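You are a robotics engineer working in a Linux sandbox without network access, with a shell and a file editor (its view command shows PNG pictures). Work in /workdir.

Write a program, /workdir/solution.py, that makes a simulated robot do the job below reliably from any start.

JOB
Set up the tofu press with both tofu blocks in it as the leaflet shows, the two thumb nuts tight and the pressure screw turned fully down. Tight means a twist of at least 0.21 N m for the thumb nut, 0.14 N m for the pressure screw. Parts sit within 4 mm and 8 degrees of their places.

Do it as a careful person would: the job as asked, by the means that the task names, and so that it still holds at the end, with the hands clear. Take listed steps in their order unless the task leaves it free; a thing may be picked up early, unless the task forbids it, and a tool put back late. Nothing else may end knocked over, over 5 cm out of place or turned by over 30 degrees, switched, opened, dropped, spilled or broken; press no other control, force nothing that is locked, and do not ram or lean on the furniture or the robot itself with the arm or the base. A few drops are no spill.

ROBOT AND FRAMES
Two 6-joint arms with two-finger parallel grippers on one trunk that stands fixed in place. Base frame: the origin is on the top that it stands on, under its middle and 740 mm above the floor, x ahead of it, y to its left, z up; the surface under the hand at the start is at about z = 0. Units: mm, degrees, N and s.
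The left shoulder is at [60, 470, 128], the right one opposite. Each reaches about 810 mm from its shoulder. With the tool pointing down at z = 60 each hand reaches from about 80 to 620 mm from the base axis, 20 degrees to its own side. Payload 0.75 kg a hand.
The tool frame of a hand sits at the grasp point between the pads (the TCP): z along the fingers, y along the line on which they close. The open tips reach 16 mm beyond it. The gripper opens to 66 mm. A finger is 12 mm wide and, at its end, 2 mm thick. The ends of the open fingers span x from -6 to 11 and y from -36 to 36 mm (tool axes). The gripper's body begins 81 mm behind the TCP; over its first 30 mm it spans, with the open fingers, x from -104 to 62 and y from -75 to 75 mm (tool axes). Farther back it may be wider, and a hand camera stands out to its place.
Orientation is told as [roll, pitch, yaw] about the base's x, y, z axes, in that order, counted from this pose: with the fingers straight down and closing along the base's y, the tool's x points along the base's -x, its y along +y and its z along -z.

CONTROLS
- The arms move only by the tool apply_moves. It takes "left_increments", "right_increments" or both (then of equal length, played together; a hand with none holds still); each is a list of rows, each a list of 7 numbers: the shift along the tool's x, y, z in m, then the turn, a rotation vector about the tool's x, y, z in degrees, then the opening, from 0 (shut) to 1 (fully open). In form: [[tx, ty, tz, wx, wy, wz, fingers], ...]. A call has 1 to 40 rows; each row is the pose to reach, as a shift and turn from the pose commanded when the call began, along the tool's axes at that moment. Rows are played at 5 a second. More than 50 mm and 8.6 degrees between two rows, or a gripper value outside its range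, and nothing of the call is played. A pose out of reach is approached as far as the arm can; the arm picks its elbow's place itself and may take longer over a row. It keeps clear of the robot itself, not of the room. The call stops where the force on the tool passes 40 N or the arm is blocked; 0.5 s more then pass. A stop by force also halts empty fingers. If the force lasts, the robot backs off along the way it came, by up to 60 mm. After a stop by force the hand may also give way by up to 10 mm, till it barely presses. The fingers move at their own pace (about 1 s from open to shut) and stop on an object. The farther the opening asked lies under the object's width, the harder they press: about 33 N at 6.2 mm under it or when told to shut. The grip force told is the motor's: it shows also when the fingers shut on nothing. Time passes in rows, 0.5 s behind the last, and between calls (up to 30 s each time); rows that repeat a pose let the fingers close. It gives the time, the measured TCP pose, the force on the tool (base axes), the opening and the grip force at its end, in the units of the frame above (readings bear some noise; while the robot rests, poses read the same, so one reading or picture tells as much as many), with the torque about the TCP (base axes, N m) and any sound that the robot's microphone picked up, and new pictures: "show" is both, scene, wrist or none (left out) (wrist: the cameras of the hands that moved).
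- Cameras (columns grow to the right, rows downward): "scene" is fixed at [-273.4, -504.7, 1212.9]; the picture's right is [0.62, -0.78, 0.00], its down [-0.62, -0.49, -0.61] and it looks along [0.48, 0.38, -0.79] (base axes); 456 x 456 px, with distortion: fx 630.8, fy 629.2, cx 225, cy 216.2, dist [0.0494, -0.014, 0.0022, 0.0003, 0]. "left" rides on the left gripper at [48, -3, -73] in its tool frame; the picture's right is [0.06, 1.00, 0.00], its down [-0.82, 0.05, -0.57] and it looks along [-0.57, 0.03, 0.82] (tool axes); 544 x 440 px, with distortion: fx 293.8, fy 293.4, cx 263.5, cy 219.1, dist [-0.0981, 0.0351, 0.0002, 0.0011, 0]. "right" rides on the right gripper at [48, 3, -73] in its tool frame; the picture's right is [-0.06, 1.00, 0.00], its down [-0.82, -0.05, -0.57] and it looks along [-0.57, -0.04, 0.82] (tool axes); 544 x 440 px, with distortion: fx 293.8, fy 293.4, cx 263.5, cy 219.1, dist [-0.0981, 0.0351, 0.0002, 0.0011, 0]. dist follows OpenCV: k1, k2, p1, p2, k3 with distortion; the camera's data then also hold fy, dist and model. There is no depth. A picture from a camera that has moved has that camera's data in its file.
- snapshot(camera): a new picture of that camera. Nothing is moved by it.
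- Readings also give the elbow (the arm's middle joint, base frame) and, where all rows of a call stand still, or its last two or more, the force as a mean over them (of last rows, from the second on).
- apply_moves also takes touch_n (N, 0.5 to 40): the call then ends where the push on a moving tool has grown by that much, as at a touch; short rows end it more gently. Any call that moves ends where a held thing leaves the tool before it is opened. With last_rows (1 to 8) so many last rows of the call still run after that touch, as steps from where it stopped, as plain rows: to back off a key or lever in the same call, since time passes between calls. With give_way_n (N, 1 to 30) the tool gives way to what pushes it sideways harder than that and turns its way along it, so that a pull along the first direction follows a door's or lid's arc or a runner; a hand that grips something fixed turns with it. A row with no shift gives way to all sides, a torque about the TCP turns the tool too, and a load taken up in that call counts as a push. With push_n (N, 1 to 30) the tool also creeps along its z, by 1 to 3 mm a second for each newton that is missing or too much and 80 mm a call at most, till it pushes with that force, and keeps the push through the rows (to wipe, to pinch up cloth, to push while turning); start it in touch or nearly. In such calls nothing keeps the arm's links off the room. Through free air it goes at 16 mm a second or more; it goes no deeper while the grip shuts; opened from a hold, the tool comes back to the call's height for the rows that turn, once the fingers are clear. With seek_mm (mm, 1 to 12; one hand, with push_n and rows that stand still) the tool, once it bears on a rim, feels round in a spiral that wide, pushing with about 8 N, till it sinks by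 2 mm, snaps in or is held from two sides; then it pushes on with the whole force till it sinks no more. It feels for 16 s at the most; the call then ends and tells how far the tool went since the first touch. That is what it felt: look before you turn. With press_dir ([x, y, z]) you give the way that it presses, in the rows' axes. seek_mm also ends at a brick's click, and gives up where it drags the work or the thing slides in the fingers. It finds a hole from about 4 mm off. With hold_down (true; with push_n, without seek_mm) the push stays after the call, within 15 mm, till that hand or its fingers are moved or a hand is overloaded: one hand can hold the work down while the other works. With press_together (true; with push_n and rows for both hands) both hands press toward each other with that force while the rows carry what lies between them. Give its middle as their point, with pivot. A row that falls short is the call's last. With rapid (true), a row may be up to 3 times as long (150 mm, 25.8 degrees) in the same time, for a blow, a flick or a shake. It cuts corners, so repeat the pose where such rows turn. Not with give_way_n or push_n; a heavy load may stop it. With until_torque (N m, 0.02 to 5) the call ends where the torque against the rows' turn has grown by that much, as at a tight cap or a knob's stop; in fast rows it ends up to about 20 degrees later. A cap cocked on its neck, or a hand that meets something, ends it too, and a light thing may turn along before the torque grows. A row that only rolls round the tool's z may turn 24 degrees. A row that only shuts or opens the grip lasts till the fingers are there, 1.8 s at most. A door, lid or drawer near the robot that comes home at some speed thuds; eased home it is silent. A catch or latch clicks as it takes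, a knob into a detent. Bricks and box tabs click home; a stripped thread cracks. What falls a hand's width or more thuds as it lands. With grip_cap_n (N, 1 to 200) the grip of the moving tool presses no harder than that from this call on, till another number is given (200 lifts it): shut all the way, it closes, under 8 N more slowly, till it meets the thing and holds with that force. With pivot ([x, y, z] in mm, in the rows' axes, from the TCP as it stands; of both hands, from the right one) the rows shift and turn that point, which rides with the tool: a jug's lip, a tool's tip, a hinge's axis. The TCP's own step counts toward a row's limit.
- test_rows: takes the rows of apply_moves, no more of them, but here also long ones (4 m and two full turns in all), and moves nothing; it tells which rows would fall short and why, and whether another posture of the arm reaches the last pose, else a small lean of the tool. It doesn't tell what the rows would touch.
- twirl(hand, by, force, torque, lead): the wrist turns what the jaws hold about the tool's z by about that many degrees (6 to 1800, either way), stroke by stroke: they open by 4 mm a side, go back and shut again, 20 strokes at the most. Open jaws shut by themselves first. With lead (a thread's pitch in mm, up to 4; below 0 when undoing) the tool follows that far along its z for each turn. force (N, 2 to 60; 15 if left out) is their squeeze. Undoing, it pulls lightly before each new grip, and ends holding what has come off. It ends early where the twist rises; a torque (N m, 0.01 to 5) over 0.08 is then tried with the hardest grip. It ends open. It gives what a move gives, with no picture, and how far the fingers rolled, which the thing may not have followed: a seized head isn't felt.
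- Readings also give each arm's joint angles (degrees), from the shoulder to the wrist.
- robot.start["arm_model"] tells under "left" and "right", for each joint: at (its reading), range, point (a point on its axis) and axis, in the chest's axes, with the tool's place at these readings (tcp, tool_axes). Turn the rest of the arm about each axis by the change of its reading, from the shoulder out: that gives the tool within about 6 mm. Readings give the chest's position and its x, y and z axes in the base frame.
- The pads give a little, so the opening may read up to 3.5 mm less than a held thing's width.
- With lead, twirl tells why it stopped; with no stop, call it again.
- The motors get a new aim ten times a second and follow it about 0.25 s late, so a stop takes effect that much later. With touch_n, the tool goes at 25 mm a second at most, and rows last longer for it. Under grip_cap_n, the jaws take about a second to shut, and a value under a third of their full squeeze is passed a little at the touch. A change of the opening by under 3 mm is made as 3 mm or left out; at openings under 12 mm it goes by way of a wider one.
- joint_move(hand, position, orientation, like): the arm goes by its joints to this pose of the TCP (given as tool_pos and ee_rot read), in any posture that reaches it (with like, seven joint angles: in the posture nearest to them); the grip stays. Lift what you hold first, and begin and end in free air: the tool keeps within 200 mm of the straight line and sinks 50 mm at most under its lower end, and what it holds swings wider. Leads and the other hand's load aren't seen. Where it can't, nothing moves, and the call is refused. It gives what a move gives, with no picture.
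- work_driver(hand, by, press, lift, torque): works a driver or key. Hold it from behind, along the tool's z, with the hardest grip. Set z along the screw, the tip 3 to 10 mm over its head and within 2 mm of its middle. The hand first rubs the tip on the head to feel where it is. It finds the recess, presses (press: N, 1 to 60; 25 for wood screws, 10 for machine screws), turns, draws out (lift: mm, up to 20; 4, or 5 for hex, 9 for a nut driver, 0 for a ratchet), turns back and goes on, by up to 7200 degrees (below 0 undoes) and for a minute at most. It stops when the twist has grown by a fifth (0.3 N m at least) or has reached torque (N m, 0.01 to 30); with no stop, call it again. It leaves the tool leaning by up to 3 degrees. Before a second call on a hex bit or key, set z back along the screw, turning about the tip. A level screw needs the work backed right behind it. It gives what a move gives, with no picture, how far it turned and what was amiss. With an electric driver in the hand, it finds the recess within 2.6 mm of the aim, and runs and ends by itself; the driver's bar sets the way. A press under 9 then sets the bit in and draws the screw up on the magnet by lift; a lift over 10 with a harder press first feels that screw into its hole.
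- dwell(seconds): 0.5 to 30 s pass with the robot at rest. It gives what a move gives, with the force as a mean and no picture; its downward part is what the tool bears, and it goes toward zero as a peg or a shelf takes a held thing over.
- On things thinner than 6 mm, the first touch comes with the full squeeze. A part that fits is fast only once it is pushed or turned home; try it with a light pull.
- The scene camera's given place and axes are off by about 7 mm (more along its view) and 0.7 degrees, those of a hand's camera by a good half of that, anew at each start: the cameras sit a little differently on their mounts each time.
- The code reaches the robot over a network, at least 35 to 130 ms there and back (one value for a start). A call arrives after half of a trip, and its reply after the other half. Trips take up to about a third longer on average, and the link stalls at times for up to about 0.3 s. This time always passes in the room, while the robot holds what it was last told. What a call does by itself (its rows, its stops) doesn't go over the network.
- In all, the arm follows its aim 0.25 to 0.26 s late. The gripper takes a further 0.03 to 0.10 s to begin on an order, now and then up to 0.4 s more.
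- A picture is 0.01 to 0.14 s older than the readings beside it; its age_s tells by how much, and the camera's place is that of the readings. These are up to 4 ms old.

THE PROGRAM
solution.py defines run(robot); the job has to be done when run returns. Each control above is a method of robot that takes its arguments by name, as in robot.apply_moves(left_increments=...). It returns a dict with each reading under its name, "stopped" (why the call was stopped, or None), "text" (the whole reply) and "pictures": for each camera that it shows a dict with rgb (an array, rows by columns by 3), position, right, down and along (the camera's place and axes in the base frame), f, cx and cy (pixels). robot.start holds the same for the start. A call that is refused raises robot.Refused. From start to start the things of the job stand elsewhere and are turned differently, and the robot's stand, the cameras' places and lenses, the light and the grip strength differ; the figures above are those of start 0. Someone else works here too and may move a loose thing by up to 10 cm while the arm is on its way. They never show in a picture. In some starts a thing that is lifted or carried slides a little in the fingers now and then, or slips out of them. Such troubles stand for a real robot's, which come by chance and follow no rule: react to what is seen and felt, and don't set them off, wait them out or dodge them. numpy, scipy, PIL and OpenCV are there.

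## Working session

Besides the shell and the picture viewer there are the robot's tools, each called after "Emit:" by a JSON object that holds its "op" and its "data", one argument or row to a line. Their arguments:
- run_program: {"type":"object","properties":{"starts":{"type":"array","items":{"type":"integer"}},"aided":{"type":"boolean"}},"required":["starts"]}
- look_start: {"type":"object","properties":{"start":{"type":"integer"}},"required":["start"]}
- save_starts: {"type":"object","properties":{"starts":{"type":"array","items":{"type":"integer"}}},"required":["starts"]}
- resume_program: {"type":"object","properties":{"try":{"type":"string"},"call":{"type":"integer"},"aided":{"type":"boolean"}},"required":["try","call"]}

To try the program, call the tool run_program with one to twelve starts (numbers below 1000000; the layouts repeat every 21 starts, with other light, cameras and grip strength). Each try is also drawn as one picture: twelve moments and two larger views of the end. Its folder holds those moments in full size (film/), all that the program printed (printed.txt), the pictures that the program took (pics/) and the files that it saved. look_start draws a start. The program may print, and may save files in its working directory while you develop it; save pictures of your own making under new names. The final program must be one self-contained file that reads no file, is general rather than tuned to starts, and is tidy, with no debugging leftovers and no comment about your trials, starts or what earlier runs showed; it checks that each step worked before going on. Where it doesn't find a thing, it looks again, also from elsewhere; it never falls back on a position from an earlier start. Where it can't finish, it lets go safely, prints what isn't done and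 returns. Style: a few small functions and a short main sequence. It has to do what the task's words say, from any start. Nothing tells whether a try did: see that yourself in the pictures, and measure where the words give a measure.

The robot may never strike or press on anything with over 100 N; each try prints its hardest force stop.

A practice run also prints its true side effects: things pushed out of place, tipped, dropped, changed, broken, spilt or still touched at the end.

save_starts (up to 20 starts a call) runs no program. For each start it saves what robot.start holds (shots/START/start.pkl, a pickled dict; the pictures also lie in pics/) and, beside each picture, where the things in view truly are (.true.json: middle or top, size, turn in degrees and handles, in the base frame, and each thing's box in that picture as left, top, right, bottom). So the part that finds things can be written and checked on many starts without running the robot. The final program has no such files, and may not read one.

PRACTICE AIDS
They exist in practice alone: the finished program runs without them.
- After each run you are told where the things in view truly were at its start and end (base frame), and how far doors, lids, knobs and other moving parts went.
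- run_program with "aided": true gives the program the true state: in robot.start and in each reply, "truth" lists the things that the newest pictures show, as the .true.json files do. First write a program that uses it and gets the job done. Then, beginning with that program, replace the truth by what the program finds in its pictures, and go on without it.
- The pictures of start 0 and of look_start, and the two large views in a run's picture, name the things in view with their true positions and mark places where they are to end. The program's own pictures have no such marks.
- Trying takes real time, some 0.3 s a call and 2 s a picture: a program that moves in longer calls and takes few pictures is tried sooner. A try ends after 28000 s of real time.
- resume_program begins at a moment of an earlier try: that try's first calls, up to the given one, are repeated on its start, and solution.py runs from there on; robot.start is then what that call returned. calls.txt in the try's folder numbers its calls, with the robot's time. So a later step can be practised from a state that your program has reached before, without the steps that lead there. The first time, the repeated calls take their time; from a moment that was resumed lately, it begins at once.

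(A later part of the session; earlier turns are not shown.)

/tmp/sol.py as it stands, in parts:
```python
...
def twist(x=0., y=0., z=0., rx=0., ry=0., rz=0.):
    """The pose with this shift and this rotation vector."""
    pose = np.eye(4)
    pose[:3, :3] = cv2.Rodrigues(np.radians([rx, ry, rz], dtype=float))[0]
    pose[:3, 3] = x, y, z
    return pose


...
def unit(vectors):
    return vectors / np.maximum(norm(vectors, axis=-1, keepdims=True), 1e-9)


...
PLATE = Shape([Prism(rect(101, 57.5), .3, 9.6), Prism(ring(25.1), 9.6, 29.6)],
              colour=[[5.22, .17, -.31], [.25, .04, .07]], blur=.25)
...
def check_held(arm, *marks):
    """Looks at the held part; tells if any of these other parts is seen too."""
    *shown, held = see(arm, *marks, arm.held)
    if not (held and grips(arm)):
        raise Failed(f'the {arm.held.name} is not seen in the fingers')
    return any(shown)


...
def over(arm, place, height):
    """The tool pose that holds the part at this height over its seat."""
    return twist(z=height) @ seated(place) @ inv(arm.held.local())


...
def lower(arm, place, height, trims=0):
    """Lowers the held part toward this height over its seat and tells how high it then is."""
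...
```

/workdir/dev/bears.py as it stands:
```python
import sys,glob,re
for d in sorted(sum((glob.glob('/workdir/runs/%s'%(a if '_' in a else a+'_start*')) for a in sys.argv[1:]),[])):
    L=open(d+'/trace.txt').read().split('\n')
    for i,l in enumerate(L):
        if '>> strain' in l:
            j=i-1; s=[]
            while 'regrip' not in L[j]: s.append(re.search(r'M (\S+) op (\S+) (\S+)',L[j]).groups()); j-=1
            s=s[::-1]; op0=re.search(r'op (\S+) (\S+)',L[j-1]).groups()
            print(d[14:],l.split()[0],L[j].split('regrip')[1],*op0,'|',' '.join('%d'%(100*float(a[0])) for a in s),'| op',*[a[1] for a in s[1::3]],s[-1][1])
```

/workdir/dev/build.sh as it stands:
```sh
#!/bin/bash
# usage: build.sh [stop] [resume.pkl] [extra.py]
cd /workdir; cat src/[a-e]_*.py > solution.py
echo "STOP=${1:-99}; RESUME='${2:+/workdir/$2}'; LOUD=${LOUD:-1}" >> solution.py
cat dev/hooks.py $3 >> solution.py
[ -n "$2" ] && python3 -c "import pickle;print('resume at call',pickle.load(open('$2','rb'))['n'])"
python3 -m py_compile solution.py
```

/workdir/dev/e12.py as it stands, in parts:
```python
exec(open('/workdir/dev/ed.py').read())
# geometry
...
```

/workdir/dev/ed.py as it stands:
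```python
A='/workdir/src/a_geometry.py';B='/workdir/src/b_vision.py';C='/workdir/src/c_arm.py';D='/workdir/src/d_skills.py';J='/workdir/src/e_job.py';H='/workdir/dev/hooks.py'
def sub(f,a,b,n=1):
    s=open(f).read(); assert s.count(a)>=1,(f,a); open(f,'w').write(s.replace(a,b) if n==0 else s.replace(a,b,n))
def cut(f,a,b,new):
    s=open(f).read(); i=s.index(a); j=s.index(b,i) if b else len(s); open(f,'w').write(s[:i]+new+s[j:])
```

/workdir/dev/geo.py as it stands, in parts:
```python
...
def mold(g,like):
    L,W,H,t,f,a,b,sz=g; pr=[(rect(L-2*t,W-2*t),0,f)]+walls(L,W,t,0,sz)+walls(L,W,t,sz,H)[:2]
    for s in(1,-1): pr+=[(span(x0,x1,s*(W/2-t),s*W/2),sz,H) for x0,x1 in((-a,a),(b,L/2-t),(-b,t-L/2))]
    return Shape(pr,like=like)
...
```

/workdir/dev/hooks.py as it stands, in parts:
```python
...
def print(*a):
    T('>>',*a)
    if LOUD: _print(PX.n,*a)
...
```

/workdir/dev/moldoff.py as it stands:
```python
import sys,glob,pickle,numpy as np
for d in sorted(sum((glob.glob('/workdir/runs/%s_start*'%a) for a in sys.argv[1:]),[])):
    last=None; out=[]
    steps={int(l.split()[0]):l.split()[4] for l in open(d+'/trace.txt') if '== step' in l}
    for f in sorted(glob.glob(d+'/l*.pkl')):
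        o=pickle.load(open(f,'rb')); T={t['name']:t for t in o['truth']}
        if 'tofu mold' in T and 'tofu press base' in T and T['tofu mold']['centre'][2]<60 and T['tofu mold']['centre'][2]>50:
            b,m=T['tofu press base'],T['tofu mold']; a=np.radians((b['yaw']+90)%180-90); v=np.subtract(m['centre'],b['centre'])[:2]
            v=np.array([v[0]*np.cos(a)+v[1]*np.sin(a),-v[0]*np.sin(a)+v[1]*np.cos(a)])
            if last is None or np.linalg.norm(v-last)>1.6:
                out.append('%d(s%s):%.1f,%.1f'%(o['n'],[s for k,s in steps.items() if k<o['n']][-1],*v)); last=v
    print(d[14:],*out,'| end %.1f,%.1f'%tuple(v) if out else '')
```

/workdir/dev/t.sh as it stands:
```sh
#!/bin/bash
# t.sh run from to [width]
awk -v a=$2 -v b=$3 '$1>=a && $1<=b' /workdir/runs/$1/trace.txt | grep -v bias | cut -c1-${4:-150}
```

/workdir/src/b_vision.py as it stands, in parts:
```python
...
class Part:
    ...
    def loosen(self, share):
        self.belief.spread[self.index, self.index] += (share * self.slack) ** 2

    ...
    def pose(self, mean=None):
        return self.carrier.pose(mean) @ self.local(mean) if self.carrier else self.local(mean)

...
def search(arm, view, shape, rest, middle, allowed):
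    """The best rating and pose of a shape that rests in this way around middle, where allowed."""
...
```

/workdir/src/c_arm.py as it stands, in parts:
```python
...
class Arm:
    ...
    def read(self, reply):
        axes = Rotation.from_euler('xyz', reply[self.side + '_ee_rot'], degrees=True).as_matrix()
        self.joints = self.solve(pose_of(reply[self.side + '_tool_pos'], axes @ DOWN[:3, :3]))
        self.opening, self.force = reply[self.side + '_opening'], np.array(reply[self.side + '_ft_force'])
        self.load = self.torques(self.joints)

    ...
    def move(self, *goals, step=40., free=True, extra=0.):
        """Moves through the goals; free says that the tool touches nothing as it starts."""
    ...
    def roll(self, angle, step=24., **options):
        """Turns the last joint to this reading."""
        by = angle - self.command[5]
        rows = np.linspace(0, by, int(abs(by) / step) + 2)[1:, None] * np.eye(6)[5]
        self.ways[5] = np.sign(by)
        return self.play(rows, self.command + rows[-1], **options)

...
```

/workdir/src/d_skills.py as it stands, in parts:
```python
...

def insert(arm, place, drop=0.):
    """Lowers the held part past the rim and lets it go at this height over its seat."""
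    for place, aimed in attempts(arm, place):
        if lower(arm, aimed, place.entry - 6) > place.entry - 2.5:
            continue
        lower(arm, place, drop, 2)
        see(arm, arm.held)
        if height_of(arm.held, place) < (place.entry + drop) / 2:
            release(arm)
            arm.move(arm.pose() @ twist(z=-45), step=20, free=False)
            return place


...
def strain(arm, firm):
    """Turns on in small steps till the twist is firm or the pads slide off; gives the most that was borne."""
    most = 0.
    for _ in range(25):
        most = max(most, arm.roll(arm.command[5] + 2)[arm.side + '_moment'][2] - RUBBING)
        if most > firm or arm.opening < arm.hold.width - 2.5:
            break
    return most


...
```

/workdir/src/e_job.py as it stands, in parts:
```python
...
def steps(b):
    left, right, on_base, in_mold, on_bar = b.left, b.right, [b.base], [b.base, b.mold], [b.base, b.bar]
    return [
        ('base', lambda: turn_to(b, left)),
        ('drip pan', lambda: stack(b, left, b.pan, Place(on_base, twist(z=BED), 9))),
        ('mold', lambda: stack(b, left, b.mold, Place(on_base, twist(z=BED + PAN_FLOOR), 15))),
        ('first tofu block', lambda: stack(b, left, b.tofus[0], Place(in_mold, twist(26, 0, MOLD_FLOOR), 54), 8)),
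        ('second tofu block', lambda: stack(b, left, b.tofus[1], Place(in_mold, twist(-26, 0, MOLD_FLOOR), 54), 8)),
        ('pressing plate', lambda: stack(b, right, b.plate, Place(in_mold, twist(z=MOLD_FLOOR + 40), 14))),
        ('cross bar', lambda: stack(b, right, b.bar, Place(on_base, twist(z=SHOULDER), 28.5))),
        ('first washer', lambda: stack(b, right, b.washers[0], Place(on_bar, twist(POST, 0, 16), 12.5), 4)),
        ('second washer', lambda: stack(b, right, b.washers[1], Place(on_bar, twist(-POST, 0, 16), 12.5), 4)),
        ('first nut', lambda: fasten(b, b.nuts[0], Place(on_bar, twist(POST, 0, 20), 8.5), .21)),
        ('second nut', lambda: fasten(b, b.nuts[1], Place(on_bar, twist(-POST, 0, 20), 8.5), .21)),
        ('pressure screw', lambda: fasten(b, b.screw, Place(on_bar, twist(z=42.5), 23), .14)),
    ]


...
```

View /workdir/dev/m1.png

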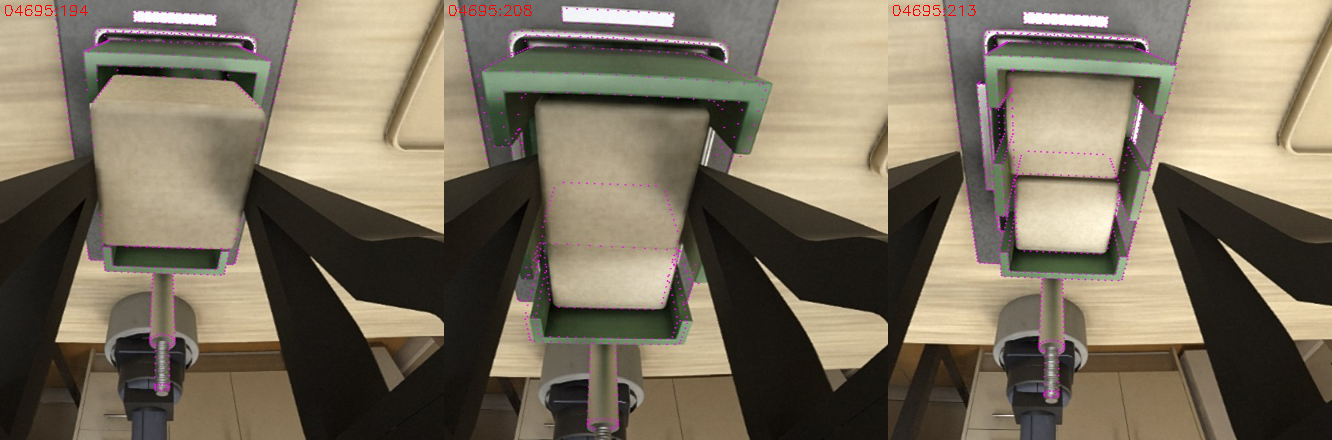

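```bash
cd /workdir && python3 - <<'E'
exec(open('dev/ed.py').read())
sub(D,"def insert(",'''def centre_mold(arm, place):
    """Shifts the mold back to the middle of the base by the plate that is held inside it."""
    (base, mold), aim = place.marks, over(arm, place, 4)
    for _ in range(6):
        off = (mold.pose() - base.pose())[:2, 3]
        if norm(off) < 1.6:
            return
        aim = twist(*-unit(off) * min(norm(off), 3)) @ aim
        arm.move(aim, free=False)
        mold.loosen(1)
        check_held(arm, base, mold)


def insert(''')
sub(D,"""            continue
        lower(arm, place, drop, 2)
""","""            continue
        if arm.held.shape is PLATE:
            centre_mold(arm, place)
        lower(arm, place, drop, 2)
""")
sub(J,"MOLD_FLOOR), 54), 8)","MOLD_FLOOR), 54), 10)",0)
E
LOUD=1 dev/build.sh 6 runs/046_start95/ck5.pkl
```

```text
resume at call 213
```

Emit:
{"op": "resume_program", "data": {
  "try": "046_start95",
  "call": 213,
  "aided": true
}}

```text
start 95: the program ran to its end; ended at 374 s after 52 calls; force stops 0; side effects: none; picture: runs/047_start95/film.png
truly, at the start (base frame, mm): tofu press base middle [341.0, -15.0, 71.0], turned -40.0 degrees; drip pan middle [261.0, 309.0, 14.0], turned -94.0 degrees; tofu mold middle [364.0, 302.0, 35.0], turned -94.0 degrees; tofu block middle [481.0, 349.0, 24.0], turned 179.0 degrees; tofu block middle [455.0, 250.0, 24.0], turned -94.0 degrees; pressing plate middle [263.0, -300.0, 19.0], turned -90.0 degrees; cross bar middle [343.0, -293.0, 12.0], turned -88.0 degrees; nylon washer middle [431.0, -230.0, 15.0], turned -90.0 degrees; nylon washer middle [431.0, -290.0, 15.0], turned -90.0 degrees; thumb nut middle [230.0, -392.0, 12.0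], turned -138.0 degrees; thumb nut middle [494.0, -400.0, 12.0], turned -51.0 degrees; pressure screw middle [404.0, -358.0, 33.0], turned -124.0 degrees; beige prep tray middle [366.0, -300.0, 15.0], turned -90.0 degrees; blue prep tray middle [355.0, 292.0, 6.0], turned -94.0 degrees; tofu press leaflet middle [643.0, -32.0, 133.0], turned -89.0 degrees
truly, at the end (base frame, mm): tofu press base middle [226.0, -19.0, 71.0], turned -3.0 degrees; drip pan middle [225.0, -20.0, 32.0], turned -3.0 degrees; tofu mold middle [226.0, -20.0, 57.0], turned -3.0 degrees; tofu block middle [252.0, -19.0, 54.0], turned 177.0 degrees; tofu block middle [201.0, -18.0, 54.0], turned -3.0 degrees; pressing plate middle [227.0, -20.0, 89.0], turned -3.0 degrees; cross bar middle [343.0, -293.0, 12.0], turned -88.0 degrees; nylon washer middle [431.0, -230.0, 15.0], turned -90.0 degrees; nylon washer middle [431.0, -290.0, 15.0], turned -90.0 degrees; thumb nut middle [230.0, -392.0, 12.0], turned -138.0 degrees; thumb nut middle [494.0, -400.0, 12.0], turned -51.0 degrees; pressure screw middle [404.0, -358.0, 33.0], turned -124.0 degrees; napkin middle [322.0, 514.0, 17.0], its own corners [[263.0, 577.0, 1.0], [244.0, 437.0, 1.0], [401.0, 448.0, 1.0], [384.0, 594.0, 1.0]], 25% lying open; blue prep tray middle [355.0, 292.0, 6.0], turned -94.0 degrees; beige prep tray middle [366.0, -300.0, 15.0], turned -90.0 degrees; bamboo peg middle [247.0, 775.0, 52.0], turned -90.0 degrees
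213 == step 5 pressing plate
265 == end
last step 5 pressing plate calls 265
```

```bash
cd /workdir && dev/t.sh 047_start95 236 265 150; python3 dev/moldoff.py 047
```

```text
236 apply r [ 266.6 -303.2   35.7] F [1.3 0.3 1.7] M 0.02 op 39.9 0.1 
236    glide True [-0.1  0.4  0.2] [ 0.3  0.1 -0.4]
237 apply r [ 265.8 -304.2   34.5] F [-0.9 -0.8  1.7] M 0.01 op 24.3 33.0 {'grip_cap_n': 200}
238 apply r [ 265.8 -304.2   34.5] F [ 0.  -2.   1.6] M 0.05 op 24.3 32.8 
239 apply r [ 266.6 -302.7   75.7] F [-0.4 -0.8 -3.4] M 0.01 op 24.3 32.2 
240    obs pressing plate True r0.71 s0.91/96 shift [ 0.1  0.1  0.2  0.  -0.1  0.3] at [ 269.9 -299.9   45.2]
241 test every row is in reach
242 apply r [227.  -26.3 157.7] F [-2.2 -7.2 -2.1] M -0.06 op 24.3 33.0 
243    obs base True r0.80 s0.90/254 r0.80 s0.90/252 shift [ 0.   0.2 -0.  -0.  -0.   0. ] at [232.5 -18.5  -0.3]
243    obs mold True r0.75 s0.93/166 shift [-0.   0.  -0.   0.2 -0.   0.1] at [231.5 -23.   26.9]
243    obs pressing plate True r0.75 s0.89/98 r0.74 s0.88/98 shift [-0.   0.   0.1  0.1  0.  -0. ] at [230.3 -23.2 127.9]
244 apply r [227.8 -23.7 143.5] F [-0.3  1.   1.3] M -0.04 op 24.3 33.1 
245 apply r [228.4 -26.3 137.3] F [-0.5 -0.1  0.5] M 0.06 op 24.3 33.0 
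246 apply r [228.6 -25.7 134.3] F [0.3 1.3 2.3] M 0.07 op 24.3 33.5 
247 apply r [228.6 -25.4 129.7] F [0.  0.1 1.8] M 0.05 op 24.3 32.8 
248 apply r [228.2 -26.5 125.4] F [0.8 1.  2.5] M 0.08 op 24.3 32.7 
248    glide True [ 0.4  0.9 -0.2] [-0.3 -0.5 -0.6]
248 >> lowered pressing plate 20 [-0.4 -0.9 20.2] [-0.5 -0.3  0.6]
249    obs base True r0.77 s0.94/205 shift [ 0.  0. -0. -0. -0.  0.] at [232.5 -18.5  -0.3]
249    obs mold True r0.82 s0.84/165 r0.81 s0.84/158 shift [-0. -0. -0.  0. -0. -0.] at [231.5 -23.   26.9]
249    obs pressing plate True r0.75 s0.90/98 r0.75 s0.92/97 shift [-0.  0.  0.  0. -0. -0.] at [231.7 -23.6  95.7]
250 apply r [227.4 -25.6 121.5] F [-0.5  0.4  1.7] M -0.07 op 24.3 32.5 
251 apply r [228.9 -25.1 117.1] F [0.1 0.8 1.7] M 0.04 op 24.3 32.8 
252 apply r [228.5 -26.2 112.7] F [0.5 0.3 1.2] M 0.02 op 24.3 32.9 
252    glide True [-0.   0.4  0.1] [-0.4 -0.  -0. ]
252 >> lowered pressing plate 8 [ 0.  -0.4  7.9] [-0.  -0.4  0. ]
253 apply r [229.7 -23.4 106.7] F [-1.7 -3.7 -0.2] M -0.1 op 24.3 32.7 
254    obs base True r0.76 s0.97/140 shift [-0.3 -0.4 -0.  -0.  -0.   0.1] at [232.8 -18.2  -0.3]
254    obs mold True r0.80 s0.86/246 r0.80 s0.91/247 shift [-0.3 -0.7 -0.1  0.1  0.   0.2] at [232.1 -21.9  26.8]
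254    obs pressing plate True r0.74 s0.87/97 r0.74 s0.88/97 shift [ 0.   0.   0.   0.1 -0.  -0. ] at [233.  -20.9  77. ]
255 apply r [230.3 -21.4 106. ] F [-3.  -9.5 -1.3] M 0.11 op 24.3 33.0 
256    obs base True r0.80 s0.99/156 shift [ 0.1  0.2  0.   0.  -0.  -0. ] at [232.7 -18.4  -0.3]
256    obs mold True r0.79 s0.96/245 shift [-0.8 -2.5 -0.  -0.1 -0.  -0. ] at [232.9 -19.6  26.7]
256    obs pressing plate True r0.74 s0.87/97 r0.73 s0.87/96 shift [ 0.  0. -0.  0. -0. -0.] at [233.9 -18.6  76.2]
257 apply r [230.6 -21.  104.7] F [-1.1 -3.9  1. ] M -0.01 op 24.3 32.8 
257    glide True [-0.6 -1.  -0.1] [ 0.  -0.4 -0.1]
258 apply r [230.1 -23.  104.3] F [-1.8 -3.2 -1.2] M -0.08 op 24.3 32.8 
259 apply r [230.2 -22.2 104.6] F [-0.5 -1.7  0.2] M 0.02 op 24.3 32.7 
259 >> lowered pressing plate 0.0 [ 0.1 -0.3 -0. ] [-0.7  0.2  0. ]
260    obs pressing plate True r0.71 s0.69/81 r0.75 s0.79/80 r0.70 s0.89/83 shift [-0.  -0.4 -0.4  1.2 -0.2  0.3] at [233.4 -19.3  74.3]
261 apply r [230.6 -20.8 104.6] F [2.1 2.6 0.4] M 0.0 op 35.3 0.1 
262 apply r [230.6 -20.8 104.6] F [ 1.4  2.4 -0.1] M 0.04 op 35.3 0.1 
263 apply r [229.7 -19.7 148.7] F [ 0.1 -0.9 -3.6] M 0.02 op 35.3 0.0 
264 apply r [229.7 -19.7 150.3] F [ 1.2  1.7 -2.6] M 0.0 op 66.1 0.0 
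265    obs base True r0.75 s0.90/282 r0.75 s0.91/280 shift [-0.2  0.2 -0.   0.  -0.  -0. ] at [232.9 -18.6  -0.3]
265    obs mold True r0.83 s0.92/285 shift [-0.1 -0.1 -0.1  0.  -0.   0. ] at [233.2 -19.6  26.6]
265    obs pressing plate True r0.84 s0.87/135 r0.85 s0.83/133 shift [-0.6  0.1 -0.   0.  -0.   0.1] at [233.8 -19.3  74.6]
265 >> off pressing plate [-0.6  0.1 -0.   0.  -0.   0.1]
265 >> == end
265    cpu 22.881586639 wall 200.71922087669373
047_start95 217(s5):-0.8,-4.0 256(s5):0.1,-1.0 | end 0.1,-1.0
```

```bash
cd /workdir && python3 dev/bears.py 046 | cut -c10-170; grep -h -i -o "sound.*\|heard.*\|microphone.*" runs/04[3-6]_*/trace.txt | cut -c1-80 | sort | uniq -c | sort -rn | head
```

```text
100 527  [ 0.8 -0.2 -0.8] 28.0 33.2 | 28 37 34 46 | op 28.0 28.0
100 670  [-0.  -0.7 -0.2] 27.0 33.3 | 35 34 40 46 | op 27.0 27.0
100 848  [ 0.2 -0.1  0.6] 38.5 32.8 | 31 28 35 36 34 81 | op 38.5 38.5 38.5
101 570  [-0.4 -0.4 -0.1] 27.1 33.2 | 18 31 40 37 45 | op 26.8 26.8 26.8
101 712  [-0.7 -0.4 -0.1] 27.1 32.9 | 37 43 | op 27.1 27.1
101 885  [0.1 0.1 1.4] 38.3 33.1 | 40 36 36 93 | op 38.3 38.3
102 527  [ 0.3 -0.4 -0.3] 28.6 31.0 | 33 37 40 49 | op 28.6 28.6
102 686  [-0.3  0.   0.1] 29.0 31.3 | 28 28 23 22 13 15 4 9 -7 15 28 37 42 44 | op 28.8 28.4 27.6 27.0 26.8 26.8
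102 834  [ 2.  -1.   3.7] 38.6 31.4 | 33 34 70 | op 38.6 38.6
103 533  [-0.5  0.6  0.1] 27.1 32.9 | 31 37 37 44 | op 27.1 27.1
103 678  [-0.8 -0.6  0.4] 27.4 32.6 | 30 36 39 43 | op 27.3 27.3
103 838  [0.2 0.  0.3] 38.5 32.8 | 28 28 35 39 38 34 76 | op 38.5 38.5 38.5
111 485  [ 0.4 -0.  -0.2] 28.5 32.7 | 40 46 | op 28.5 28.5
111 638  [ 0.1 -0.  -0.5] 28.5 32.5 | 32 35 39 40 44 | op 28.5 28.5 28.5
111 803  [ 0.2 -0.2 -0.1] 38.4 33.1 | 28 34 33 32 34 33 94 | op 38.4 38.4 38.4
42 530  [-0.1 -0.4 -0.4] 27.0 32.8 | 17 34 40 41 46 | op 27.0 27.0 27.0
42 680  [-0.1 -0.5 -0.3] 28.5 32.9 | 16 11 7 1 -7 11 23 41 44 | op 28.2 27.3 27.0 27.0
42 839  [ 0.  -0.2  0.6] 38.4 33.0 | 33 33 33 34 80 | op 38.4 38.4 38.4
46 516  [-0.2  0.5  0.4] 29.0 32.0 | 28 26 19 14 20 7 6 -3 -7 22 36 40 49 | op 28.7 28.4 27.4 27.1 27.1
46 664  [-0.4  0.1  0.3] 28.4 31.7 | 5 9 7 5 8 16 37 41 47 | op 28.1 27.1 27.1 27.1
46 852  [ 0.  -0.2  0.6] 38.3 32.0 | 26 30 28 34 32 33 72 | op 38.3 38.3 38.3
95 515  [-0.  -0.   0.3] 28.5 33.0 | 7 7 5 -15 5 25 34 37 42 50 | op 28.1 27.0 27.0 27.0
95 690  [-0.5 -0.2 -0.2] 27.4 33.1 | 37 38 49 | op 27.0 27.0
95 844  [0.2 0.1 0.7] 38.4 32.7 | 32 32 32 31 31 59 | op 38.4 38.4 38.4
96 538  [-0.1  0.5  0.3] 26.8 33.4 | 40 38 45 | op 26.8 26.8
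96 691  [-0.4  0.3 -0. ] 28.8 33.3 | 27 25 20 15 14 8 8 -3 -5 12 39 43 | op 28.8 28.4 27.6 26.8 26.8
96 846  [ 0.1 -0.1  0.6] 38.2 32.8 | 30 30 36 33 30 59 | op 38.2 38.2 38.2
99 502  [-0.1 -0.   0.2] 28.2 30.9 | 16 10 4 -1 17 34 36 44 | op 27.8 26.9 26.9 26.9
99 646  [-0.4 -0.4 -0.1] 28.6 30.8 | 33 39 41 48 | op 28.8 28.8
99 813  [ 0.1 -0.1 -0.1] 38.2 31.0 | 31 35 28 33 31 74 | op 38.2 38.2 38.2
      1 heard: thud
```

```bash
cd /workdir && python3 - <<'E'
import glob,re,numpy as np
for d in sorted(glob.glob('runs/04[56]_start*')):
    L=open(d+'/trace.txt').read().split('\n'); M=[]
    for l in L:
        m=re.search(r'apply r .* M (\S+) op (\S+) (\S+) $',l)
        if m and float(m[3])<1 and float(m[2])>45 and 150<float(l.split(']')[0].split()[-1])<200: M.append(float(m[1]))
    if M: print(d[5:],len(M),np.round(np.percentile(M,[0,2,10,50,90,98,100]),2))
E
grep -h "thud" runs/04[3-6]_*/trace.txt | cut -c1-250; grep -l thud runs/04[3-6]_*/trace.txt
```

```text
045_start14 228 [-0.1  -0.08 -0.06  0.    0.07  0.08  0.11]
045_start26 344 [-0.13 -0.1  -0.08  0.    0.09  0.11  0.13]
045_start30 215 [-0.12 -0.09 -0.07  0.02  0.08  0.11  0.13]
045_start34 226 [-0.1  -0.08 -0.06  0.01  0.06  0.08  0.1 ]
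045_start42 326 [-0.1  -0.09 -0.07  0.01  0.08  0.1   0.11]
045_start46 128 [-0.11 -0.08 -0.06 -0.01  0.06  0.08  0.09]
045_start70 282 [-0.09 -0.07 -0.05  0.    0.06  0.07  0.1 ]
045_start90 138 [-0.1  -0.09 -0.06  0.01  0.08  0.1   0.1 ]
045_start94 205 [-0.11 -0.1  -0.07  0.    0.09  0.11  0.12]
046_start100 215 [-0.13 -0.1  -0.07  0.01  0.07  0.09  0.1 ]
046_start101 213 [-0.12 -0.09 -0.07  0.01  0.08  0.1   0.11]
046_start102 214 [-0.11 -0.09 -0.06  0.01  0.08  0.11  0.12]
046_start103 221 [-0.12 -0.09 -0.06  0.01  0.08  0.1   0.11]
046_start111 224 [-0.14 -0.1  -0.08  0.01  0.08  0.11  0.12]
046_start42 210 [-0.1  -0.08 -0.07  0.02  0.08  0.1   0.13]
046_start46 206 [-0.09 -0.08 -0.06  0.    0.06  0.1   0.11]
046_start95 213 [-0.1  -0.09 -0.06  0.    0.08  0.09  0.12]
046_start96 208 [-0.11 -0.09 -0.07  0.01  0.07  0.1   0.11]
046_start99 225 [-0.12 -0.1  -0.07  0.01  0.07  0.1   0.11]
1288 apply r [232.7 -19.7 173.3] F [-0.6  0.9  2.7] M -0.09 op 48.0 0.2  heard: thud
runs/045_start42/trace.txt
```

```bash
cd /workdir && python3 - <<'E'
exec(open('dev/ed.py').read())
sub(D,"""    for _ in range(25):
        most = max(most, arm.roll(arm.command[5] + 2)""","""    for _ in range(32):
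        most = max(most, arm.roll(arm.command[5] + 1.5)""")
E
LOUD=0 dev/build.sh
```

```text
(no output)
```

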